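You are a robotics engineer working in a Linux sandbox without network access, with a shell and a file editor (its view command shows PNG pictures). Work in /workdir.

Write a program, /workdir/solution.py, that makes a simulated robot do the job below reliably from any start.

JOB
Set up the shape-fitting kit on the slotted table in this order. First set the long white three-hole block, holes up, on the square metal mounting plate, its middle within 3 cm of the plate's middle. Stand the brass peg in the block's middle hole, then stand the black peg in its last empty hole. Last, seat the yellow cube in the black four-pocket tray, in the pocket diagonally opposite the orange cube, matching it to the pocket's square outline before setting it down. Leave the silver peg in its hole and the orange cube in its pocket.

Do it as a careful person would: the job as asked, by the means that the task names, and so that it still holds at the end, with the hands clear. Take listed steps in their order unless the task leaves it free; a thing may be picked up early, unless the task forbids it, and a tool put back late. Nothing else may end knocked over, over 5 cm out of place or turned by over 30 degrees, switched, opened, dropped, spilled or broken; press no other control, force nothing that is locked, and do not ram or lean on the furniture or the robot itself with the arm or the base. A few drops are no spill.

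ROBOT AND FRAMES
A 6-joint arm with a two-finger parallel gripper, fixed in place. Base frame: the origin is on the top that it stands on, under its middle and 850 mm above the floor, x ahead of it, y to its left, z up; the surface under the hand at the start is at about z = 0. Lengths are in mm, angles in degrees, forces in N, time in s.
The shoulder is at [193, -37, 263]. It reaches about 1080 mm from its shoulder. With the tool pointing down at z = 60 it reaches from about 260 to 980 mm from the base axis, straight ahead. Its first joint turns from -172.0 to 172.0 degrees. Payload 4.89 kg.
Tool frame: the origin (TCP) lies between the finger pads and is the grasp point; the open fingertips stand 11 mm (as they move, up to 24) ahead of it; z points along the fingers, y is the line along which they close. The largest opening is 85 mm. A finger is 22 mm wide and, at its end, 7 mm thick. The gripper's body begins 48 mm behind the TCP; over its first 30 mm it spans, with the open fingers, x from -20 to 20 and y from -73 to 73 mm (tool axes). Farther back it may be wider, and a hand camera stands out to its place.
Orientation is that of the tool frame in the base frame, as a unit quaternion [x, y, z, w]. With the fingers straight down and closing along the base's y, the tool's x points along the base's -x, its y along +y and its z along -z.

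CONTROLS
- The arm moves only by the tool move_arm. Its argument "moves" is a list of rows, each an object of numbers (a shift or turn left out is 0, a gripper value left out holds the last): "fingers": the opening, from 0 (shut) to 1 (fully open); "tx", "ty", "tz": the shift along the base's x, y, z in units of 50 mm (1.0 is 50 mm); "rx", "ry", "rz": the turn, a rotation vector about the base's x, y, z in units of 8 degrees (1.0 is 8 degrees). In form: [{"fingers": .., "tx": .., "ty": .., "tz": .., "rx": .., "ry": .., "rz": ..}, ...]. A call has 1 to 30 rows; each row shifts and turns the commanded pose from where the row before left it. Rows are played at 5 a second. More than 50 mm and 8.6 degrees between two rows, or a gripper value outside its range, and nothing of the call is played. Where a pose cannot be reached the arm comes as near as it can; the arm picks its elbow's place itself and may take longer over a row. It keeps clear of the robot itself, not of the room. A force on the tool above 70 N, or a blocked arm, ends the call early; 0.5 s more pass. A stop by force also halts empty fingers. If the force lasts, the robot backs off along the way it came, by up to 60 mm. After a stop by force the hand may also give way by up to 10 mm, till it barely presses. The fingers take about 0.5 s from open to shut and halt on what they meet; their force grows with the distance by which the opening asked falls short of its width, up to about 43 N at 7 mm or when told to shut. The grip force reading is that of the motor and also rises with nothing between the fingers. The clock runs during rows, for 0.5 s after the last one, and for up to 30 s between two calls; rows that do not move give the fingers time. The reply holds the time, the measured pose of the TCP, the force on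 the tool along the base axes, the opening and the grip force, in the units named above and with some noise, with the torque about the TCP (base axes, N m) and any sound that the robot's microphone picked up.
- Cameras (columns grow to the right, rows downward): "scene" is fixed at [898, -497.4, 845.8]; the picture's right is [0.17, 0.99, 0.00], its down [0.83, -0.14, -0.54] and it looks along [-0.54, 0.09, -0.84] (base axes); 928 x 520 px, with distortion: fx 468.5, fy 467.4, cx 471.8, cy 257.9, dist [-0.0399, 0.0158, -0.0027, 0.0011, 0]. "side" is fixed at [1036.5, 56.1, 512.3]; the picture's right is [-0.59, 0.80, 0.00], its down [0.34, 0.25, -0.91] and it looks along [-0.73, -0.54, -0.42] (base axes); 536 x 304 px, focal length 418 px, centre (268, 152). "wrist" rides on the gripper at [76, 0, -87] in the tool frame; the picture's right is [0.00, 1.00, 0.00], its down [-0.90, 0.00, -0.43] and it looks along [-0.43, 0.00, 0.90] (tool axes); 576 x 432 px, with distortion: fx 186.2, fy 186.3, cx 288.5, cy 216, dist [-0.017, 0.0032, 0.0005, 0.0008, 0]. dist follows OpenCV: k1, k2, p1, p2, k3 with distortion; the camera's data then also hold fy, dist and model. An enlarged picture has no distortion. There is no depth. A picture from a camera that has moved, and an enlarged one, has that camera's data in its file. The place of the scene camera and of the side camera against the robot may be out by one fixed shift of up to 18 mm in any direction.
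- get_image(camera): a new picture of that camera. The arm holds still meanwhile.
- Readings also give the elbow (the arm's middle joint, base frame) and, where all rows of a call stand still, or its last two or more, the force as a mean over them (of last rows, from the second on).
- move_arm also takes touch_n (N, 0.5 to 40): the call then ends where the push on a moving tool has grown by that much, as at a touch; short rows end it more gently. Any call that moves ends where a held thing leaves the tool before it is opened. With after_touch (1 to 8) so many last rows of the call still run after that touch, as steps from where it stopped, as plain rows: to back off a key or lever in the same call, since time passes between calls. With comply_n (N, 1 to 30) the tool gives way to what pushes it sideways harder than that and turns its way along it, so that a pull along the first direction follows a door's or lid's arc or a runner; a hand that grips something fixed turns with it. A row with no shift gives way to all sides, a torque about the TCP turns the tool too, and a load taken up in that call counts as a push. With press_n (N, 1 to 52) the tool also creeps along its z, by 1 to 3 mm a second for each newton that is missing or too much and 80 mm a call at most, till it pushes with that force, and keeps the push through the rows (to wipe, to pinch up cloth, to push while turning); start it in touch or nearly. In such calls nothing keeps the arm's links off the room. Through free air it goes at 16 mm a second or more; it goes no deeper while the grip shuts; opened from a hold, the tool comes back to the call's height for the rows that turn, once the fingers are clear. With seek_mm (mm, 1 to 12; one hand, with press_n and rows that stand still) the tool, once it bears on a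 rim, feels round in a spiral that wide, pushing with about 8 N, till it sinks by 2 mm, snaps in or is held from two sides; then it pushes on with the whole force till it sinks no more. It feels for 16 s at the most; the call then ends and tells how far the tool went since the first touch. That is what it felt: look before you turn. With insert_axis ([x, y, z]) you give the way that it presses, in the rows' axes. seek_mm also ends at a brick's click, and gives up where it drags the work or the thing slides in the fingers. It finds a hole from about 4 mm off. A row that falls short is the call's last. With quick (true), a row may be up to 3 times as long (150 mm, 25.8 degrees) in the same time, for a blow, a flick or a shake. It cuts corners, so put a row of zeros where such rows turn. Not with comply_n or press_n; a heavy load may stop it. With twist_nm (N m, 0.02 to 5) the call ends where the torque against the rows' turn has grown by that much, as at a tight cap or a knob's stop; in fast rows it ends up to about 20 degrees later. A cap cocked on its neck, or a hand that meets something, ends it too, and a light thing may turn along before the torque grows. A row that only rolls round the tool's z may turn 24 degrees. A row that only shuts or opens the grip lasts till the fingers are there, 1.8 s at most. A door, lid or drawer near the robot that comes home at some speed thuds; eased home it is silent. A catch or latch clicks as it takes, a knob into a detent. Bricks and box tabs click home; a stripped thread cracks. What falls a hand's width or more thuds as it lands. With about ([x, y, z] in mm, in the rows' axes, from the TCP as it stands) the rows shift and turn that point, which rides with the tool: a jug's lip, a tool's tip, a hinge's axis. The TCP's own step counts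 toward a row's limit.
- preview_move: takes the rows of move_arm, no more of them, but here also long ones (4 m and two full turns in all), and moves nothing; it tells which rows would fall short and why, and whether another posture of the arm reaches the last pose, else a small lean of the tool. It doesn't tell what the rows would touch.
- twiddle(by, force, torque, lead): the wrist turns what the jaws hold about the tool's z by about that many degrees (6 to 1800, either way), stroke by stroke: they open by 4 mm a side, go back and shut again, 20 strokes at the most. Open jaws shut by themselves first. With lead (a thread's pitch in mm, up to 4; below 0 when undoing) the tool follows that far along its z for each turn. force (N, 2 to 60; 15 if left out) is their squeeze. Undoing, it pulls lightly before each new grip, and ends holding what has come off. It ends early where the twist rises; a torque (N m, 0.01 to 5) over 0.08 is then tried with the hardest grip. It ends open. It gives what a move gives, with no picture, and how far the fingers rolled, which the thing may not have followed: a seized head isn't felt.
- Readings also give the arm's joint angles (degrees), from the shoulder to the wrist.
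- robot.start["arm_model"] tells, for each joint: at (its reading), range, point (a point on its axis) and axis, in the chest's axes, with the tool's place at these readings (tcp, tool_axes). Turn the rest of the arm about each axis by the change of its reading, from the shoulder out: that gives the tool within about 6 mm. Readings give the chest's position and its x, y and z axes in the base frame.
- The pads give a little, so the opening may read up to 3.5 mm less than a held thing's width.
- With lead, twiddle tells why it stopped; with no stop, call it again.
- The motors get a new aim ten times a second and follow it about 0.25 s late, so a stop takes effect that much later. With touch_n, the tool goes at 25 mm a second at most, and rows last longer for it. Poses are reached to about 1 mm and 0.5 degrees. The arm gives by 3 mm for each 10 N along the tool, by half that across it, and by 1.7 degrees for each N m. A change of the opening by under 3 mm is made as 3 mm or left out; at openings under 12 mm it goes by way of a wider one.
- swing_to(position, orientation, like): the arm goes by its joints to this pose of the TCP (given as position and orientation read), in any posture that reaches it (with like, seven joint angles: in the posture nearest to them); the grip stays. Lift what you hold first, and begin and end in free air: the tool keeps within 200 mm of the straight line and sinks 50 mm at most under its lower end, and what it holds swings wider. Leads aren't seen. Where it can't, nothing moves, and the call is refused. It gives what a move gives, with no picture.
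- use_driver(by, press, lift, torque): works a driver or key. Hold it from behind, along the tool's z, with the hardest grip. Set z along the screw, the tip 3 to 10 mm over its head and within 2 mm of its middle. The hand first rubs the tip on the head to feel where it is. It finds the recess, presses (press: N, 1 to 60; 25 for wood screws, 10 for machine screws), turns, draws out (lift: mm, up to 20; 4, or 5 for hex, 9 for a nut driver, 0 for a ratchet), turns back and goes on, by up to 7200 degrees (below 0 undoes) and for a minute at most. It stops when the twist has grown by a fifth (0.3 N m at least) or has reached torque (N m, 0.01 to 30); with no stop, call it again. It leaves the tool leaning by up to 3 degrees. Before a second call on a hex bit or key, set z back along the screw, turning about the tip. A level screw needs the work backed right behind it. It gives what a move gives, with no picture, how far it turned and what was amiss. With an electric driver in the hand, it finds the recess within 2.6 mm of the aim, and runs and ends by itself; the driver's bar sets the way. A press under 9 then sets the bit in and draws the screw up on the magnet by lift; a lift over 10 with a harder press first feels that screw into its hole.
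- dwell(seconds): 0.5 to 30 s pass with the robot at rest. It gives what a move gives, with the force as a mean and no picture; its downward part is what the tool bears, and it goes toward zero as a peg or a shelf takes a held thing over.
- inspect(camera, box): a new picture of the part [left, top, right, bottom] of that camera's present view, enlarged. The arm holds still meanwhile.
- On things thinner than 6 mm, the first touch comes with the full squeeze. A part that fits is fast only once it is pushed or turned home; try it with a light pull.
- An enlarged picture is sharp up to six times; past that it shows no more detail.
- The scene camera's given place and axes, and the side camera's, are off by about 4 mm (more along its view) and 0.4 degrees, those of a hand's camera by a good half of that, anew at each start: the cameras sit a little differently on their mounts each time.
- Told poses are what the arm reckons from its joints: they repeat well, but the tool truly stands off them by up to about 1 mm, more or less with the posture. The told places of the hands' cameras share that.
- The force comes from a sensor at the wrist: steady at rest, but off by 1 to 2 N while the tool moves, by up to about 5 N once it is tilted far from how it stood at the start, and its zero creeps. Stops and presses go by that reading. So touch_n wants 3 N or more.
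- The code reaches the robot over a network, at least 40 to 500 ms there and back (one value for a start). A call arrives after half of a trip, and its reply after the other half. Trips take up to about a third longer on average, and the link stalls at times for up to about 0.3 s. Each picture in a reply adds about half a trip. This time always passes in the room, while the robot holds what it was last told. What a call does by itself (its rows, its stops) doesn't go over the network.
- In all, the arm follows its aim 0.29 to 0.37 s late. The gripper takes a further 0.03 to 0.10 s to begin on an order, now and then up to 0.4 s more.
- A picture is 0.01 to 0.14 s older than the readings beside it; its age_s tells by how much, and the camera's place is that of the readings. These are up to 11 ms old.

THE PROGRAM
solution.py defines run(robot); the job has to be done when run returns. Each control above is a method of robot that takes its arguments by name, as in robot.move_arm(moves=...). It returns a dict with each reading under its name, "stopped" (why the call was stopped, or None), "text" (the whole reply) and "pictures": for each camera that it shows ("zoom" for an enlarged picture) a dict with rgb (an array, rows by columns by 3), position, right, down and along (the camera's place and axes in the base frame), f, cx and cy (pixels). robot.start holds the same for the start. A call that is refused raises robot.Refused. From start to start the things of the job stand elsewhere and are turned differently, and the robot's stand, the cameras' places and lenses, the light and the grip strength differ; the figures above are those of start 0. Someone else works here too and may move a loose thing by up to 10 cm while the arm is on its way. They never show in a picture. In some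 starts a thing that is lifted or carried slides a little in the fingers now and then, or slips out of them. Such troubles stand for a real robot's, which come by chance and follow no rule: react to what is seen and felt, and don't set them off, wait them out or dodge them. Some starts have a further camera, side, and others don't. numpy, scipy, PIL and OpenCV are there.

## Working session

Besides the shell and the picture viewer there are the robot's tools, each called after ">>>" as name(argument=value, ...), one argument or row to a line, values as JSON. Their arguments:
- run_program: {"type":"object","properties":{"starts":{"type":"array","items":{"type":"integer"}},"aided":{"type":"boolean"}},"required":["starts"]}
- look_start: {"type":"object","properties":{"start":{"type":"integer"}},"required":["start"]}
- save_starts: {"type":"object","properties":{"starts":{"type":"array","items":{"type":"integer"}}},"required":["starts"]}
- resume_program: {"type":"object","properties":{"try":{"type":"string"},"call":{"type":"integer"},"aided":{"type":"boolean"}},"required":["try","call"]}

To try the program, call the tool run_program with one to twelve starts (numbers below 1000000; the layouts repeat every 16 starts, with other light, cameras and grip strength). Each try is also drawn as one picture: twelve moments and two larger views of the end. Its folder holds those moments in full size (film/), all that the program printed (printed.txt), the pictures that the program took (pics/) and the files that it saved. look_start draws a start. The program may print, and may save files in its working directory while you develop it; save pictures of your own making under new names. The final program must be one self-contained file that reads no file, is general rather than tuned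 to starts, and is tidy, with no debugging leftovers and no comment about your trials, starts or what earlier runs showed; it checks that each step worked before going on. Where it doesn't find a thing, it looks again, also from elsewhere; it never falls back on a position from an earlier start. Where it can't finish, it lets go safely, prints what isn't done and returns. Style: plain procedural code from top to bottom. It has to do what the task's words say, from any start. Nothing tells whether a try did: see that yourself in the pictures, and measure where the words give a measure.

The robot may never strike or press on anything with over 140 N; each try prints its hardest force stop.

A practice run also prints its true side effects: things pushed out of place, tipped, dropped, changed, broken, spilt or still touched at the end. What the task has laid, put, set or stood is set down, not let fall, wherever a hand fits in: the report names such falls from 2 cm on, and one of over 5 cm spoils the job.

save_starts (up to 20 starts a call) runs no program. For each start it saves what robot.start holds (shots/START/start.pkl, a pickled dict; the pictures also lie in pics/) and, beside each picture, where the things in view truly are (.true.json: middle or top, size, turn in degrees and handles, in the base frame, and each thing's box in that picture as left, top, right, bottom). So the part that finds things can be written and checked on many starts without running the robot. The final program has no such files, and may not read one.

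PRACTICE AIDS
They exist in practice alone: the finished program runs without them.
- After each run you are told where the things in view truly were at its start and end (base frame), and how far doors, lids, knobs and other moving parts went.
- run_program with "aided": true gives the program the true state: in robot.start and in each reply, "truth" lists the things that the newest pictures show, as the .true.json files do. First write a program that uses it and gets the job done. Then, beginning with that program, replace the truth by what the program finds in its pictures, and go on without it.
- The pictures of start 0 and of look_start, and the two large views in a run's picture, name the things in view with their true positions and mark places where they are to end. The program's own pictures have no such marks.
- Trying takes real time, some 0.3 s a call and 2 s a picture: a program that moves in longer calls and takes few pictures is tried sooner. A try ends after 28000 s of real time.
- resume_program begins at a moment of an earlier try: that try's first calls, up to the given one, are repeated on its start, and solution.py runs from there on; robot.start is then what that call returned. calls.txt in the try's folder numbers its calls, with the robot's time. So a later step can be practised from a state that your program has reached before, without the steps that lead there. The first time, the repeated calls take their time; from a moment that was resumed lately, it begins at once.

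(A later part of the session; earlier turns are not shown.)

```bash
cd /workdir && cat src/d_looking.py && cat src/a_model.py
```

```text
# ---------------------------------------------------------------- looking

def take_view(state, things=(), margin=15):
    """A picture from the hand's camera, enlarged round the things if any are given."""
    robot, (position, axes), lens = state["robot"], hand_of(state), state["lens"]
    covers = gripper_boxes(position, axes, state["reading"]["finger_gap"])[:-1]
    if state["held"]:
        covers.append(box_of(held_thing(state)))
    if not things:
        return make_view(robot.get_image(camera="wrist")["pictures"]["wrist"], state["correction"], covers)
    points = np.vstack([centre + surface_points(-half - margin * (X + Y), half + margin * (X + Y)) @ turned.T
                        for centre, turned, half in map(box_of, things)])
    whole = np.array(lens["image"].shape[1::-1])
    pixels = np.clip(project(lens, (points - position) @ axes), 0, whole)
    size = whole * np.clip(((np.ptp(pixels, axis=0) + 8) / whole).max(), 1 / 6, 1)
    corner = np.clip((pixels.min(0) + pixels.max(0) - size) / 2, 0, whole - size)
    box = [int(value) for value in (*corner, *(corner + size))]
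    return make_view(robot.inspect(camera="wrist", box=box)["pictures"]["zoom"], state["correction"], covers)


def view_from_above(state, thing, side, height=200, margin=15, swivel=0):
    """Take the hand over the thing, some way to one side of it, and take a picture of it."""
    centre = thing["centre"]
    bearing, radius = angle_of(centre - SHOULDER), np.hypot(*(centre - SHOULDER)[:2])
    pose = np.r_[0, 0, height, bearing + swivel, np.interp(radius, (800, 1000), (0, 20))]
    ray, eye = tool_axes(pose) @ (-0.17, 0, 1), pose[:3] + tool_axes(pose) @ state["lens"]["eye"]
    pose[:2] = (centre - eye - ray * (centre - eye)[2] / ray[2] + side * heading(pose[3] + 90))[:2]
    pose[:2] += max(0, 330 - np.hypot(*(pose[:3] - SHOULDER)[:2])) * heading(bearing)[:2]
    travel(state, within_reach(pose))
    set_gap(state, 85)
    return take_view(state, [thing], margin)


def survey(state):
    """Pictures of all the table within reach, round where the scene camera points, and their middle."""
    scene, again, views = state["robot"].start["pictures"]["scene"], state["surveys"] % 2, []
    state["surveys"] += 1
    eye, along = np.array(scene["position"]), np.array(scene["along"])
    aim = angle_of(eye - along * eye[2] / along[2] - SHOULDER)
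    rings = ((400, 300, 0, 4), (620, 300, 0, 5), (840, 300, 10, 6), (900, 400, 22, 5))
    for ring, (radius, height, tilt, count) in enumerate(rings):
        lowest = BASE_RANGE[0] + 4 + np.degrees(np.arcsin(WRIST_OFFSET / radius))
        bearings = np.linspace(max(aim - 50 - 15 * again, lowest), aim + 50 + 15 * again, count + 2 * again)
        for bearing in bearings[::(-1) ** ring]:
            place = SHOULDER + (radius + 40 * again) * heading(bearing)
            travel(state, within_reach(np.r_[place[:2], height - 50 * again, bearing, tilt]))
            views.append(take_view(state))
    return views, SHOULDER + 450 * heading(aim)


def calibrate(state, guess):
    """Fit the plate and the camera's place on the hand together, from pictures taken from several sides."""
    views = [view_from_above(state, guess, 0, height, 25, swivel)
             for swivel, height in ((-120, 260), (-50, 200), (30, 260), (100, 200))]
    follow(state, [raised(pose_of(state), -80)])
    views.append(take_view(state, [guess]))
    fits = []
    for yaw in (0, 90):
        for back in (0, -7, 7):
            change = np.r_[back * Z, 0, 0, 0]
            plate = fit(dict(guess, axes=guess["axes"] @ turn(yaw)), [shifted_view(view, change) for view in views],
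                        (8, 8, 0, 0, 0, 5), reach=8, calibrate=True)
            fits.append(dict(plate, correction=plate["correction"] + change))
    return max(fits, key=lambda plate: plate["score"])


def take_stock(state):
    """Find the plate, calibrate on it, and note where the other parts and the things in the way are."""
    views, middle = survey(state)
    plates = (calibrate(state, guess) for guess in search("plate", views, middle, 800, covers=[SLAB])[:3])
    plate = next((plate for plate in plates if plate["score"] > 0.6), None)
    if plate is None:
        raise LookupError("the mounting plate was not found")
    state["correction"], state["things"]["plate"] = plate["correction"], plate
    views = [shifted_view(view, plate["correction"]) for view in views]
    state["first_views"] = views
    state["clutter"] += [(plate["centre"] + plate["axes"] @ (x, y, 10), plate["axes"], np.array([7, 7, 3]))
                         for x, y in PLATE_SCREWS]
    for feeder in [box for box in search("feeder", views, middle, 800, covers=[SLAB]) if box["merit"] > 0.7][:1]:
        foot, state["tallest"] = feeder["centre"] * (1, 1, 0), 60.0
        state["clutter"].append((foot + 75 * Z, feeder["axes"], np.array([78, 61, 75])))
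        state["doubtful"] += [(foot + 50 * Z, feeder["axes"], np.array([125, 61, 50])),
                              (foot + 30 * Z, feeder["axes"], np.array([90, 130, 30]))]
    for name in ("tray", "block", "yellow cube", "brass peg", "black peg"):
        for thing in search(name, views, middle, 800, tries=8, covers=obstacles(state))[:1]:
            state["things"][name] = thing
    state["clutter"] += [box_of(cube) for cube in search("spare cube", views, middle, 800, tries=8,
                                                         covers=obstacles(state)) if cube["merit"] > 0.8]
    marks = [middle[:2]] + [thing["centre"][:2] for thing in state["things"].values()]
    state["spots"] = bare_spots(views, np.array(marks))


def settle(guess, views, covers, nudges=(0.0,)):
    """Fit a part as resting level, or as leaning if that suits the pictures clearly better."""
    level = max((fit(dict(guess, centre=guess["centre"] + nudge), views, (6, 6, 0, 0, 0, 6), covers=covers)
                 for nudge in nudges), key=lambda thing: thing["score"])
    leaning = fit(level, views, (4, 4, 6, 8, 8, 4), covers=covers)
    return leaning if leaning["score"] > level["score"] + 0.1 and lowest_point(leaning) > -3 else level


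def tipped(thing):
    """Guesses for a part that lies askew on something: tipped over each of its top's edges and corners."""
    centre, axes, half = box_of(thing)
    guesses = []
    for way in (heading(angle) for angle in range(0, 360, 45)):
        pivot = centre + axes @ (half * (np.round(way) + Z))
        swing = Rotation.from_rotvec(axes @ np.cross(way, Z) * 9 / (half @ abs(np.round(way)))).as_matrix()
        guesses += [thing_at(thing["name"], pivot + swing @ (centre - pivot) + up * Z, swing @ axes) for up in (0, 12)]
    return guesses


def fit_contents(holder, names, views, covers):
    """The named parts, each fitted from its seat in the holder."""
    seats = [seated(name, holder) for name in names]
    return [settle(seat, views, covers + [box_of(other) for other in seats + [holder] if other is not seat])
            for seat in seats]


def fit_filled(holder, names, views, covers):
    """The holder, turned the way that suits its contents, and these; one that is out of its seat scores nothing."""
    ways = [dict(holder, axes=holder["axes"] @ turn(yaw))
            for yaw in range(0, 360, 90 if holder["name"] == "tray" else 180)]
    holder, parts = max(((way, fit_contents(way, names, views, covers)) for way in ways),
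                        key=lambda option: sum(part["score"] for part in option[1]
                                               if part["score"] > 0.4 and sits_in(part, option[0], 9)))
    guesses = [holder] + [dict(holder, centre=holder["centre"] + (part["centre"] - seat["centre"]) * (1, 1, 0))
                          for part, seat in zip(parts, (seated(name, holder) for name in names))]
    holder = max((settle(guess, views, covers + [box_of(part) for part in parts]) for guess in guesses),
                 key=lambda thing: thing["score"])
    return holder, [dict(part, score=part["score"] * sits_in(part, holder))
                    for part in fit_contents(holder, names, views, covers)]


def confirm(state, guess, least):
    """Look closely from two sides, and remember the part, with what sits in it, if it is there."""
    name = guess["name"]
    contents = sorted({FITTED[name], *riders(state, name)}) if name in FITTED else []
    views = [view_from_above(state, guess, side, margin=35) for side in (-70, 70)]
    covers = obstacles(state, name, *contents)
    thing, parts = settle(guess, views, covers, (0 * X, 4 * X, -4 * X, 4 * Y, -4 * Y)), []
    if thing["score"] < least and name in ("block", "yellow cube"):
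        fits = [fit(tip, views, (6, 6, 6, 8, 8, 5), covers=covers) for tip in tipped(thing)]
        thing = max([thing] + [tip for tip in fits if lowest_point(tip) > -3], key=lambda found: found["score"])
    if contents:
        if thing["axes"][:, 0] @ state["things"].get(name, thing)["axes"][:, 0] < 0:
            thing["axes"] = thing["axes"] @ turn(180)
        thing, parts = fit_filled(thing, contents, views, covers)
    scores = {part["name"]: part["score"] for part in [thing] + parts}
    emptied = name == "block" and state["latest"] and scores[name] > 0.75 and scores["silver peg"] < 0.4
    if not emptied and (min(scores[name], scores[FITTED.get(name, name)]) < 0.4 or max(scores.values()) < least):
        return False
    for part in parts:
        if part["score"] > 0.5 or part["name"] == FITTED[name] and not emptied:
            state["things"][part["name"]] = part
        elif part["name"] != FITTED[name]:
            state["things"][part["name"]] = dict(part, centre=part["centre"] + 25 * Z)
        elif in_seat(state, part["name"]):
            del state["things"][part["name"]]
    state["things"][name], state["latest"] = thing, name
    return True


def candidates(state, name, views, middle, span):
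    """Where the part may be: on the table or on a holder, and if it is a peg, standing or lying."""
    covers, places = obstacles(state, name, *riders(state, name)), [(middle, span, 0.0, 8)]
    for holder in state["things"].values():
        part = PARTS[holder["name"]]
        if "depth" in part and holder["name"] != name and np.linalg.norm(holder["centre"] - middle) < span + 100:
            top = holder["centre"][2] + part["size"][2] / 2
            places += [(holder["centre"], 0.6 * part["size"][0], floor, 3) for floor in {top, top - part["depth"]}]
    earlier = state["first_views"] if name == "silver peg" else ()  # grey on grey, it only shows as a change
    found = [guess for centre, reach, floor, tries in places for lying in {False, PARTS[name]["shape"] == "peg"}
             for guess in search(name, views, centre, reach, floor, lying, tries, covers, earlier)]
    return sorted([guess for guess in found if guess["score"] > 0.15], key=lambda guess: -guess["merit"])[:4]


def locate(state, name):
    """Find the part afresh: where it was last seen, else round about there, else anywhere on the table."""
    last = state["things"].get(name)
    if last:
        if confirm(state, last, 0.65):
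            return
        views = [view_from_above(state, dict(last, centre=last["centre"] + out * heading(angle_of(last["centre"]))),
                                 side, 260, 170) for out, side in ((-70, 90), (70, 90), (70, -90), (-70, -90))]
        if any(confirm(state, guess, 0.6) for guess in candidates(state, name, views, last["centre"], 230)):
            return
    if not any(confirm(state, guess, 0.55) for guess in candidates(state, name, *survey(state), 800)):
        raise LookupError(f"the {name} was not found")


def measure_grip(state, view):
    """Fit the held part in the picture, and note its new place if it has slid or swung in the fingers."""
    thing, view = held_thing(state), dict(view, covers=view["covers"][:-1])
    position, axes = hand_of(state)
    frame, pads = turn(pose_of(state)[3]), position + 11 * axes[:, 2]
    seen = fit(thing, [view], (0.5, 0.6, 3, 0, 1, 0.5), frame, reach=3)
    swung = np.degrees(Rotation.from_matrix(seen["axes"] @ thing["axes"].T).magnitude())
    if seen["score"] < 0.8 or np.linalg.norm(seen["centre"] - thing["centre"]) > 2 or swung > 2:
        swings = [frame @ turn(0, angle) @ frame.T for angle in (0, -7, 7, -16, 16, -28, 28)]
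        guesses = [thing_at(thing["name"], pads + swing @ (thing["centre"] - pads) - drop * Z, swing @ thing["axes"])
                   for swing in swings for drop in (0, 5, 10, 16)]
        fits = [fit(guess, [view], (1.5, 0.6, 4, 0, 4, 0.5), frame, reach=4) for guess in guesses]
        seen = max([dict(seen, score=seen["score"] + 0.03)] + fits, key=lambda found: found["score"])
        if seen["score"] < 0.5:
            return state["held"]
        state["held"] = in_tool_frame(state, seen)
    return in_tool_frame(state, seen)


"""Set up the shape-fitting kit: block onto the plate, brass peg, black peg, yellow cube.

Everything is found with the wrist camera, by matching edge models of the parts to its pictures.
Lengths are in mm and angles in degrees. A hand pose is [x, y, z, yaw, tilt]: the fingers always
close along a level line, and tilt leans them about that line.
"""
import cv2
import numpy as np
from scipy.spatial.transform import Rotation

X, Y, Z = np.eye(3)

# The parts: shape, size, edge rounding, colour, and how deep their holes or pockets are.
PARTS = {
    "plate": dict(shape="plate", size=(200, 190, 15), round=0.0, colour=None, depth=0),
    "block": dict(shape="block", size=(140, 60, 30), round=1.5, colour="white", depth=25),
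    "tray": dict(shape="tray", size=(124, 124, 18), round=0.3, colour="black", depth=14),
    "feeder": dict(shape="feeder", size=(136, 103, 149), round=0.0, colour=None),  # the opening in its top
    "yellow cube": dict(shape="cube", size=(50, 50, 50), round=0.6, colour="yellow"),
    "orange cube": dict(shape="cube", size=(50, 50, 50), round=0.6, colour="orange"),
    "spare cube": dict(shape="cube", size=(50, 50, 50), round=0.6, colour=None),
    "brass peg": dict(shape="peg", size=(20, 20, 60), round=1.2, colour="yellow"),
    "black peg": dict(shape="peg", size=(20, 20, 60), round=1.2, colour="black"),
    "silver peg": dict(shape="peg", size=(20, 20, 60), round=1.2, colour=None),
}
# Where things sit in their holder, from its middle. The block's +x end and the tray's
# (+x, +y) pocket are the ones to be filled.
SEATS = {
    "block": ("plate", (0, 0, 22.5)),
    "silver peg": ("block", (-45, 0, 20)),
    "brass peg": ("block", (0, 0, 20)),
    "black peg": ("block", (45, 0, 20)),
    "orange cube": ("tray", (-29.5, -29.5, 20)),
    "yellow cube": ("tray", (29.5, 29.5, 20)),
}
STEPS = ("block", "silver peg", "brass peg", "black peg", "yellow cube")  # the silver peg only if it falls out
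FITTED = {"block": "silver peg", "tray": "orange cube"}  # what each holder has in it from the start
PLATE_HOLES = [(0, 0, 11.8), (55, 0, 2.8), (-55, 0, 2.8)] + [(x, y, 3.8) for x in (-47, 47) for y in (-47, 47)]
PLATE_SCREWS = [(x, y) for x in (-85, 85) for y in (-75, 75)]
CELL = 2.5  # the grain of the maps that the table is searched in
HOVER = 70.0  # how far the hand comes straight down to a part
STILL = dict(tx=0.0)

# The robot: where its first two joints cross, its links, and the slab that it stands on.
SHOULDER = np.array([60.0, 0.0, 263.0])
TOOL_LENGTH, WRIST_LENGTH, WRIST_OFFSET, ARM_REACH = 242.0, 100.0, 133.3, 808.0
BASE_RANGE, ROLL_LIMIT = (-108.0, 165.0), 165.0
SLAB = (np.array([18.0, -50.0, 50.0]), np.eye(3), np.array([140.0, 175.0, 50.0]))


# ---------------------------------------------------------------- geometry

def wrap(angle, period=360.0):
    return (angle + period / 2) % period - period / 2


def heading(angle):
    return np.array([np.cos(np.radians(angle)), np.sin(np.radians(angle)), 0.0])


def angle_of(vector):
    return np.degrees(np.arctan2(vector[1], vector[0]))


def unit(vectors):
    return vectors / np.maximum(np.linalg.norm(vectors, axis=-1, keepdims=True), 1e-9)


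def turn(yaw, pitch=0.0):
    return Rotation.from_euler("ZY", [yaw, pitch], degrees=True).as_matrix()


def tool_axes(pose):
    return turn(pose[3], 180.0 - pose[4])


def thing_at(name, centre, axes):
    return dict(name=name, centre=np.array(centre, float), axes=axes, score=0.0)


def seated(name, holder):
    """The part as it stands in its seat in that holder."""
    return thing_at(name, holder["centre"] + holder["axes"] @ SEATS[name][1], holder["axes"])


def sits_in(thing, holder, play=4):
    off = thing["centre"] - seated(thing["name"], holder)["centre"]
    return (np.hypot(*off[:2]) < (20 if holder["name"] == "plate" else play) and abs(off[2]) < play
            and abs(thing["axes"][:, 2] @ holder["axes"][:, 2]) > 0.99)


def lowest_point(thing):
    part, up = PARTS[thing["name"]], abs(thing["axes"][2])
    if part["shape"] == "peg":
        up = np.array([np.hypot(up[0], up[1]), 0, up[2]])
    return thing["centre"][2] - up @ part["size"] / 2


def box_of(thing):
    return thing["centre"], thing["axes"], np.array(PARTS[thing["name"]]["size"]) / 2


def raised(pose, height):
    return pose + np.array([0, 0, height, 0, 0])


def finger_tip(gap):
    """How far the fingertips stand ahead of the grasp point at this opening."""
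    return np.sqrt(57.0 ** 2 - (gap / 2 - 6) ** 2) - 33.0


def gripper_spans(gap):
    """The gripper as boxes in the tool frame: (low corner, high corner), the camera last."""
    tip, inner = finger_tip(gap), gap / 2
    side = [((-11, inner, tip - 8), (11, inner + 7, tip)),
            ((-11, inner, tip - 34), (11, inner + 14, tip - 8)),
            ((-19, inner, tip - 44), (19, inner + 16, tip - 34)),
            ((-19, inner / 2, -100), (19, min(inner + 40, 75), tip - 44))]
    spans = [(np.array(low) * (1, sign, 1), np.array(high) * (1, sign, 1)) for low, high in side for sign in (1, -1)]
    return spans + [(np.array(low), np.array(high)) for low, high in (
        ((-20, -68, -100), (20, 68, -62)), ((-20, -35, -62), (20, 35, -48)), ((-38, -38, -200), (38, 38, -95)),
        ((-57, -18, -130), (-38, 18, -82)), ((38, -18, -135), (100, 18, -80)))]


def gripper_boxes(position, axes, gap):
    return [(position + axes @ (low + high) / 2, axes, abs(high - low) / 2) for low, high in gripper_spans(gap)]


def surface_points(low, high):
    lines = [np.linspace(a, b, 2 + int(abs(b - a) / 15)) for a, b in zip(low, high)]
    grid = np.stack(np.meshgrid(*lines), -1).reshape(-1, 3)
    return grid[(np.isclose(grid, low) | np.isclose(grid, high)).any(1)]


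def box_distance(points, box):
    """Distance from each point to a box; below zero inside it."""
    beyond = abs((points - box[0]) @ box[1]) - box[2]
    return np.linalg.norm(np.maximum(beyond, 0), axis=-1) + np.minimum(beyond.max(-1), 0)


def hidden(points, eye, boxes):
    """Which points lie behind one of the boxes, seen from the eye."""
    covered = np.zeros(len(points), bool)
    for centre, axes, half in boxes:
        start, way = (eye - centre) @ axes, (points - eye) @ axes + 1e-9
        first, second = (-half - start) / way, (half - start) / way
        enter, leave = np.minimum(first, second).max(1), np.maximum(first, second).min(1)
        covered |= (enter < leave) & (enter < 0.99) & (leave > 0)
    return covered


# ---------------------------------------------------------------- edge models
# An edge sample is four rows: its place, its direction and the normals of its two faces.

def straight_edge(start, end, first, second, step):
    start, end = np.array(start, float), np.array(end, float)
    count = max(2, int(np.linalg.norm(end - start) / step))
    return [(start + (end - start) * share, unit(end - start), first, second)
            for share in (np.arange(count) + 1.0) / (count + 1)]


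def round_edge(centre, radius, face, outward, step):
    count = max(8, int(2 * np.pi * radius / step))
    return [(np.array(centre) + radius * heading(a), heading(a + 90), face, outward * heading(a))
            for a in np.arange(count) * 360.0 / count]


def box_edges(half, step):
    edges = []
    for along, first, second in ((X, Y, Z), (Y, X, Z), (Z, X, Y)):
        for a in (first, -first):
            for b in (second, -second):
                edges += straight_edge(half * (a + b - along), half * (a + b + along), a, b, step)
    return edges


def pocket_edges(centre, half, step):
    edges = []
    for out, along in ((X, Y), (-X, Y), (Y, X), (-Y, X)):
        edges += straight_edge(centre + half * (out - along), centre + half * (out + along), Z, Z, step)
    return edges


def edge_model(part):
    """Edge samples of a part in its own frame, each with the radius that it is rounded by."""
    half = np.array(part["size"]) / 2
    core, top, inner = half - part["round"], half[2] * Z, []
    if part["shape"] == "peg":
        outer = round_edge(core[2] * Z, core[0], Z, 1, 1.5) + round_edge(-core[2] * Z, core[0], -Z, 1, 1.5)
    else:
        outer = box_edges(core, 2.5 if part["shape"] == "cube" else 5.0)
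    if part["shape"] in ("plate", "feeder"):
        outer = [edge for edge in outer if edge[3][2] > 0.5]
    if part["shape"] == "plate":
        for x, y, radius in PLATE_HOLES:
            inner += round_edge(top + (x, y, 0), radius, Z, 0, 1.5)
    if part["shape"] == "block":
        for x in (-45, 0, 45):
            inner += round_edge(top + x * X, 11, Z, 0, 1.5)
    if part["shape"] == "tray":
        for x in (-29.5, 29.5):
            for y in (-29.5, 29.5):
                inner += pocket_edges(top + (x, y, 0), 26.5, 7.0)
    return np.array(outer + inner), np.array([part["round"]] * len(outer) + [0.0] * len(inner))


EDGE_MODELS = {name: edge_model(part) for name, part in PARTS.items()}


def outline(thing, eye):
    """Points and directions of the thing's edges that face the eye."""
    edges, rounding = EDGE_MODELS[thing["name"]]
    part = PARTS[thing["name"]]
    eye = (eye - thing["centre"]) @ thing["axes"]
    points, directions, first, second = edges.transpose(1, 0, 2)
    sees_first, sees_second = [((eye - points) * face).sum(1) > 0 for face in (first, second)]
    between, across = unit(first + second), unit(np.cross(directions, eye - points))
    across *= np.sign((across * between).sum(1, keepdims=True))
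    points = points + rounding[:, None] * np.where((sees_first & sees_second)[:, None], between, across)
    points, directions = points[sees_first | sees_second], directions[sees_first | sees_second]
    radius, away = part["size"][0] / 2, np.hypot(eye[0], eye[1])
    if part["shape"] == "peg" and away > 1.5 * radius:
        spread = np.degrees(np.arccos(radius / away))
        count = int(np.interp(away / np.linalg.norm(eye), (0, 0.6), (4, 28)))
        for sign in (1, -1):
            flank = radius * heading(angle_of(eye) + sign * spread) + np.linspace(-28, 28, count)[:, None] * Z
            points, directions = np.vstack([points, flank]), np.vstack([directions, np.tile(Z, (count, 1))])
    return thing["centre"] + points @ thing["axes"].T, directions @ thing["axes"].T
```

```bash
cd /workdir && ls runs | grep 016; for s in 5000 5001; do echo == $s; wc -l runs/016_start$s/log.txt; head -90 runs/016_start$s/log.txt | cut -c1-170 | tail -60; done; cat devhook.py | wc -l
```

```text
016_start116
016_start4006
016_start5000
016_start5001
016_start5002
016_start5003
== 5000
151 runs/016_start5000/log.txt
  194  pose [ 381.  -410.9   67.5 -160.   -45. ] 71.7
  194  route z130
  207 @@ silver dropped [ 396.1 -405.4    0. ]
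  218 confirm #39 True silver peg [ 165. -507.   50.] y-90 up1.00 s0.10 ERR [-220.  -93.   40.] tilt90 bl1.00 si0.10 si0.46 bl1.00 bl1.00
  302   search 0.0 False silver peg [642.5 109.6  30. ] y-0 up1.00 s0.10 ERR [257.5 523.6  20. ] tilt90 ['0.38', '0.35', '0.35']
  302   search 0.0 True silver peg [ 385.3 -413.9   10. ] y-160 up-0.00 s0.51 ERR [ 0.3  0.1 -0. ] tilt90 ['0.92', '0.64', '0.59']
  302   search 14.999999999994698 False silver peg [ 228.9 -444.9   45. ] y-0 up1.00 s0.22 ERR [-156.1  -30.9   35. ] tilt90 ['0.37', '0.32', '0.26']
  302   search 14.999999999994698 True silver peg [ 164.1 -466.2   25. ] y-1 up0.00 s0.35 ERR [-220.9  -52.2   15. ] tilt90 ['0.54', '0.29', '0.29']
  302   search 18.000000000002025 False silver peg [ 483.3 -526.7   48. ] y-0 up1.00 s0.13 ERR [  98.3 -112.7   38. ] tilt90 ['0.36', '0.34', '0.33']
  302   search 18.000000000002025 True silver peg [ 436.9 -622.6   28. ] y-92 up-0.00 s0.27 ERR [  51.9 -208.6   18. ] tilt90 ['0.41', '0.41', '0.34']
  302   search 4.000000000002025 False silver peg [ 474.6 -616.6   34. ] y-0 up1.00 s0.14 ERR [  89.6 -202.6   24. ] tilt90 ['0.29', '0.25', '0.22']
  302   search 4.000000000002025 True silver peg [ 501.9 -479.2   14. ] y179 up-0.00 s0.38 ERR [116.9 -65.2   4. ] tilt90 ['0.46', '0.40', '0.30']
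  302   search 20.000000000007944 False silver peg [ 205.8 -512.9   50. ] y-0 up1.00 s0.14 ERR [-179.2  -98.9   40. ] tilt90 ['0.27', '0.24', '0.19']
  302   search 20.000000000007944 True silver peg [ 164.7 -634.2   30. ] y2 up0.00 s0.28 ERR [-220.3 -220.2   20. ] tilt90 ['0.47', '0.43', '0.32']
  302   search 45.000000000007944 False silver peg [ 174.4 -592.3   75. ] y0 up1.00 s0.11 ERR [-210.6 -178.3   65. ] tilt90 ['0.37', '0.35', '0.33']
  302   search 45.000000000007944 True silver peg [ 166.4 -475.    55. ] y179 up-0.00 s0.28 ERR [-218.6  -61.    45. ] tilt90 ['0.48', '0.38', '0.33']
  329 confirm #69 True silver peg [ 384.9 -414.5   10. ] y22 up0.00 s0.85 ERR [-0.1 -0.5 -0. ] tilt90 
  329  pose [ 366.6 -422.    27.1 -157.5  -45. ] 32.5
  341  again #70 silver peg [ 385.  -414.5   10. ] y22 up0.00 s0.94 ERR [-0.  -0.5 -0. ] tilt90
  346  lower False [ 366.9 -422.5   27.2 -157.4  -45. ] [1.2, 0.2, -0.4]
  346  again #71 silver peg [ 384.6 -414.6   10. ] y22 up0.00 s0.87 ERR [-0.4 -0.6 -0. ] tilt90
  350  grip #72 [ 1.   0.6 27. ] tilt 45.6 silver peg [ 385.2 -415.1   48.8] y-147 up-0.01 s0.98 ERR [-0.8 -1.1 -0.2] tilt90 F 43.7
  350  pose [ 412.3 -399.5   49.5 -160.    45. ] 55.7
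  350  route z83
  356  grip #73 [ 2.6  0.2 25.7] tilt 42.1 silver peg [ 397.5 -405.7   63.2] y20 up1.00 s0.84 ERR [1.5 0.3 0.2] tilt0 F 43.6
  362    stop [410.0, -400.0, 52.0] [1.3, -0.5, 2.4] stopped in row 15: the force on the tool changed by as much as was ask
  362  lower True [ 410.  -400.    52.  -159.8   42.3] [1.3, -0.5, 2.4]
  365 ## The silver peg was put down, to be taken afresh.
  376 confirm #75 True silver peg [ 172.3 -505.8   44.5] y-90 up1.00 s0.45 ERR [-223.7 -100.8   14.5] tilt0 bl1.00 si0.11 si0.10 bl1.00 bl1.00
  382 confirm #77 True silver peg [ 395.9 -405.4   30. ] y20 up1.00 s0.84 ERR [-0.1 -0.4 -0. ] tilt0 
  382  pose [ 395.9 -405.4   53.9  -60.     0. ] 80.5
  389  again #78 silver peg [ 395.9 -405.8   30. ] y20 up1.00 s0.96 ERR [-0.1 -0.8 -0. ] tilt0
  394  lower False [ 396.3 -405.9   53.7  -60.1    0.1] [0.3, -0.2, 0.4]
  394  again #79 silver peg [ 396. -406.   30.] y20 up1.00 s0.97 ERR [-0. -1. -0.] tilt0
  398  grip #80 [-0.  -0.4 24.4] tilt 0.7 silver peg [ 395.7 -406.2   69.4] y-60 up1.00 s0.97 ERR [ 0.7 -1.2 -0.6] tilt0 F 44.1
  398  pose [ 164.3 -506.8   73.8  -89.7    0.2] 4.9
  398  route z129
  405  grip #81 [-0.1 -0.1 24.5] tilt 0.8 silver peg [ 164.2 -507.   103.6] y-89 up1.00 s0.97 ERR [ 0.2 -1.  -0.4] tilt0 F 44.0
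  405  line [  0.2   0.1 -53.6  -0.4   0.5] block [ 164.7 -552.1   30. ] y-90 up1.00 s0.98 ERR [-0.3 -1.1  0. ] tilt0
  408  grip #82 [ 0.1 -0.2 23.8] tilt 0.3 silver peg [ 164.6 -506.7   89.9] y-89 up1.00 s0.99 ERR [-0.4 -0.7 -0.1] tilt1 F 44.2
  408  line [ -0.5  -0.6 -39.9  -0.4  -0.4] block [ 164.4 -552.1   30. ] y-90 up1.00 s0.95 ERR [-0.6 -1.1  0. ] tilt0
  409  grip #83 [-0.   0.  24.4] tilt 0.8 silver peg [ 164.2 -507.5   84.2] y-90 up1.00 s0.97 ERR [ 0.2 -1.5 -0.8] tilt0 F 43.8
  409  line [  0.3   0.6 -34.2   0.1   0.5] block [ 164.6 -552.1   30. ] y-90 up1.00 s0.98 ERR [-0.4 -1.1 -0. ] tilt0
  411  grip #84 [-0.1 -0.1 24. ] tilt 0.3 silver peg [ 164.2 -506.8   82.7] y-90 up1.00 s0.97 ERR [ 0.2 -0.8 -0.3] tilt1 F 44.1
  411  line [  0.3  -0.7 -32.7   0.1  -0.4] block [ 164.6 -552.3   30. ] y-90 up1.00 s0.97 ERR [-0.4 -1.3 -0. ] tilt0
  412  grip #85 [-0.1 -0.1 24.3] tilt 0.7 silver peg [ 164.1 -507.9   80.1] y-90 up1.00 s0.92 ERR [ 0.1 -0.9 -0.9] tilt1 F 43.5
  412  line [  0.2   0.8 -30.1   0.1   0.1] block [ 164.6 -552.1   30. ] y-90 up1.00 s0.98 ERR [-0.4 -1.1 -0. ] tilt0
  416    stop [164.9, -507.8, 73.8] [-0.1, 0.0, 0.1] stopped in row 15: the force on the tool changed by as much as was ask
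  416  lower True [ 164.9 -507.8   73.8  -89.8    0.6] [-0.1, 0.0, 0.1]
  426 confirm #87 True silver peg [ 164.  -507.2   50. ] y-90 up1.00 s0.80 ERR [-1.  -0.2  0. ] tilt0 bl0.91 si0.80 si0.10 bl0.99 bl0.99
  426 ## The silver peg is in place.
  433 confirm #89 True brass peg [ 275.2 -200.4   30. ] y0 up1.00 s0.93 ERR [ 0.2 -0.4 -0. ] tilt0 
  433  pose [ 275.2 -200.4   53.9  -75.     0. ] 49.0
  440  again #90 brass peg [ 275. -201.   30.] y-0 up1.00 s0.97 ERR [-0. -1. -0.] tilt0
  445  lower False [ 275.3 -201.3   54.4  -75.2   -0.2] [0.2, -0.5, 0.3]
  445  again #91 brass peg [ 275.  -200.9   30. ] y-0 up1.00 s0.97 ERR [ 0.  -0.9 -0. ] tilt0
  449  grip #92 [ 0.1 -0.3 24.3] tilt 0.2 brass peg [ 274.4 -200.5   69.9] y-75 up1.00 s0.99 ERR [-0.6 -1.5 -0.1] tilt0 F 44.3
  449  pose [ 164.4 -551.7   74.7  -89.7   -0.3] 5.8
  449  route z130
  460  grip #93 [ 0.1 -0.3 24.5] tilt 0.2 brass peg [ 164.1 -552.4  104.8] y-89 up1.00 s0.96 ERR [ 0.1 -1.4 -0.2] tilt1 F 44.4
== 5001
1494 runs/016_start5001/log.txt
  173    preview would fall short: row 5 (row 5: the arm would meet the robot's body; short by 39.0 mm and 0.0 degrees; no clear posture reaches the last pose from here; 
  173    preview would fall short: row 5 (row 5: the arm would meet the robot's body; short by 39.0 mm and 0.0 degrees; no clear posture reaches the last pose from here; 
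  173    preview would fall short: row 4 (row 4: the arm would meet the robot's body; short by 38.0 mm and 0.0 degrees; no clear posture reaches the last pose from here; 
  173  pose [ 206.3 -215.2   75.4  -30.   -10. ] 5.0
  182  again #35 silver peg [ 204.8 -214.8   50. ] y1 up1.00 s0.89 ERR [-0.2  0.2  0. ] tilt0
  188  lower False [ 206.4 -215.8   75.6  -30.1  -10. ] [-0.2, -0.2, 0.5]
  188  again #36 silver peg [ 204.5 -214.7   50. ] y1 up1.00 s0.95 ERR [-0.5  0.3  0. ] tilt0
  192  grip #37 [-2.2  0.2 25.8] tilt -9.9 silver peg [ 204.4 -213.7   94.3] y-30 up1.00 s0.96 ERR [-0.6  0.3 -0.7] tilt0 F 39.1
  192  pose [ 284.8 -408.1   69.8  -20.   -45. ] 54.6
  192  route z131
  203 @@ silver dropped [ 269.3 -402.4    0. ]
  211 confirm #39 True silver peg [ 199.1 -218.3   43.4] y1 up1.00 s0.39 ERR [-52.9 228.7  33.4] tilt90 bl0.95 si0.38 si0.11 bl0.96 bl0.96
  292   search 0.0 False silver peg [ 678.2 -775.4   30. ] y0 up1.00 s0.23 ERR [ 426.2 -328.4   20. ] tilt90 ['0.46', '0.41', '0.36']
  292   search 0.0 True silver peg [ 254.1 -446.2   10. ] y-66 up-0.00 s0.40 ERR [2.1 0.8 0. ] tilt90 ['0.84', '0.70', '0.67']
  292   search 15.000000000003201 False silver peg [ 140.3 -236.7   45. ] y0 up1.00 s0.18 ERR [-111.7  210.3   35. ] tilt90 ['0.31', '0.30', '0.23']
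  292   search 15.000000000003201 True silver peg [ 166.5 -229.4   25. ] y-93 up-0.00 s0.30 ERR [-85.5 217.6  15. ] tilt90 ['0.49', '0.36']
  292   search 18.000000000000682 False silver peg [ 199.5 -515.3   48. ] y0 up1.00 s0.21 ERR [-52.5 -68.3  38. ] tilt90 ['0.39', '0.37', '0.28']
  292   search 18.000000000000682 True silver peg [ 268.  -614.5   28. ] y1 up0.00 s0.36 ERR [  16.  -167.5   18. ] tilt90 ['0.48', '0.44', '0.27']
  292   search 4.000000000000682 False silver peg [ 287.1 -478.3   34. ] y0 up1.00 s0.17 ERR [ 35.1 -31.3  24. ] tilt90 ['0.28', '0.23', '0.21']
  292   search 4.000000000000682 True silver peg [ 263.1 -465.3   14. ] y-60 up-0.00 s0.22 ERR [ 11.1 -18.3   4. ] tilt90 ['0.46', '0.30', '0.26']
  292   search 20.000000000038874 False silver peg [ 323.3 -154.6   50. ] y-0 up1.00 s0.10 ERR [ 71.3 292.4  40. ] tilt90 ['0.24', '0.23', '0.23']
  292   search 20.000000000038874 True silver peg [ 166.1 -231.1   30. ] y-94 up-0.00 s0.29 ERR [-85.9 215.9  20. ] tilt90 ['0.47', '0.37', '0.36']
  292   search 45.000000000038874 False silver peg [ 316.5 -195.6   75. ] y0 up1.00 s0.13 ERR [ 64.5 251.4  65. ] tilt90 ['0.39', '0.35', '0.30']
  292   search 45.000000000038874 True silver peg [ 235.1 -236.9   55. ] y69 up0.00 s0.21 ERR [-16.9 210.1  45. ] tilt90 ['0.48', '0.46', '0.43']
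  316 confirm #69 True silver peg [ 251.9 -446.5   10. ] y-67 up-0.00 s0.93 ERR [-0.1  0.5  0. ] tilt90 
  316  pose [ 260.  -464.5   27.1  -65.9  -45. ] 1.0
  323  again #70 silver peg [ 252.1 -446.8   10. ] y-67 up-0.00 s0.92 ERR [0.1 0.2 0. ] tilt90
  328  lower False [ 260.1 -464.6   27.2  -66.1  -45.2] [1.5, -0.8, -0.2]
  328  again #71 silver peg [ 251.7 -446.9   10. ] y-66 up-0.00 s0.88 ERR [-0.3  0.1  0. ] tilt90
  332  grip #72 [ 1.5 -0.  26.4] tilt 45.1 silver peg [ 252.6 -446.6   49. ] y48 up0.00 s0.87 ERR [-0.4  0.4 -0. ] tilt90 F 38.4
  332  pose [ 257.5 -386.3   49.4 -140.    45.2] 14.8
  332  route z83
  339  grip #73 [ 1.6 -1.1 25.8] tilt 45.5 silver peg [ 243.8 -397.5   64.9] y40 up1.00 s0.97 ERR [-0.2  0.5 -0.1] tilt1 F 39.3
  345    stop [257.9, -387.2, 49.2] [-0.2, -2.0, 3.1] stopped in row 16: the force on the tool changed by as much as was ask
  345  lower True [ 257.9 -387.2   49.2 -140.3   45.9] [-0.2, -2.0, 3.1]
  348 ## The silver peg was put down, to be taken afresh.
  358 confirm #75 True silver peg [ 199.8 -218.8   43.4] y1 up1.00 s0.38 ERR [-44.2 180.2  13.4] tilt0 bl0.89 si0.38 si0.12 bl0.89 bl0.89
  365 confirm #77 True silver peg [ 243.7 -398.    30. ] y40 up1.00 s0.89 ERR [-0.3  1.   0. ] tilt0 
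  365  pose [ 243.7 -398.    53.9  -90.     0. ] 74.7
  372  again #78 silver peg [ 243.3 -398.1   30. ] y41 up1.00 s0.95 ERR [-0.7  0.9  0. ] tilt0
  377  lower False [ 243.5 -398.1   53.9  -89.5    0.2] [-0.5, -1.4, 0.3]
  377  again #79 silver peg [ 243.4 -398.2   30. ] y41 up1.00 s0.92 ERR [-0.6  0.8  0. ] tilt0
  381  grip #80 [ 0.1 -0.4 24.1] tilt 0.6 silver peg [ 243.2 -398.2   70.1] y90 up1.00 s0.97 ERR [-0.8  0.8  0.1] tilt0 F 39.0
  381    preview would fall short: row 5 (row 5: the arm would meet the robot's body; short by 41.0 mm and 0.0 degrees; no clear posture reaches the last pose from here; 
  381    preview would fall short: row 5 (row 5: the arm would meet the robot's body; short by 41.0 mm and 0.0 degrees; no clear posture reaches the last pose from here; 
  381    preview would fall short: row 5 (row 5: the arm would meet the robot's body; short by 38.0 mm and 0.0 degrees; no clear posture reaches the last pose from here; 
  381    preview would fall short: row 5 (row 5: the arm would meet the robot's body; short by 41.0 mm and 0.0 degrees; no clear posture reaches the last pose from here; 
  381    preview would fall short: row 5 (row 5: the arm would meet the robot's body; short by 37.0 mm and 0.0 degrees; no clear posture reaches the last pose from here; 
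  381    preview would fall short: row 6 (row 6: the arm would meet the robot's body; short by 41.0 mm and 0.0 degrees; no clear posture reaches the last pose from here; 
  381    preview would fall short: row 5 (row 5: the arm would meet the robot's body; short by 38.0 mm and 0.0 degrees; no clear posture reaches the last pose from here; 
  381    preview would fall short: row 5 (row 5: the arm would meet the robot's body; short by 37.0 mm and 0.0 degrees; no clear posture reaches the last pose from here; 
  381    preview would fall short: row 5 (row 5: the arm would meet the robot's body; short by 37.0 mm and 0.0 degrees; no clear posture reaches the last pose from here; 
  381    preview would fall short: row 6 (row 6: the arm would meet the robot's body; short by 41.0 mm and 0.0 degrees; no clear posture reaches the last pose from here; 
  381    preview would fall short: row 6 (row 6: the arm would meet the robot's body; short by 38.0 mm and 0.0 degrees; no clear posture reaches the last pose from here; 
  381  pose None None
  381  pose [ 244.3 -397.5   54.1  -80.    -0.1] 71.9
  381  route z80
  386  grip #81 [ 0.1 -0.5 23.9] tilt 0.6 silver peg [ 243.7 -396.9   55.8] y100 up1.00 s0.93 ERR [-0.3  0.1 -0.2] tilt0 F 38.5
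  391    stop [245.0, -397.6, 54.2] [-0.7, -0.6, 0.6] stopped in row 13: the force on the tool changed by as much as was ask
  391  lower True [ 245.  -397.6   54.2  -80.     0.5] [-0.7, -0.6, 0.6]
117
```

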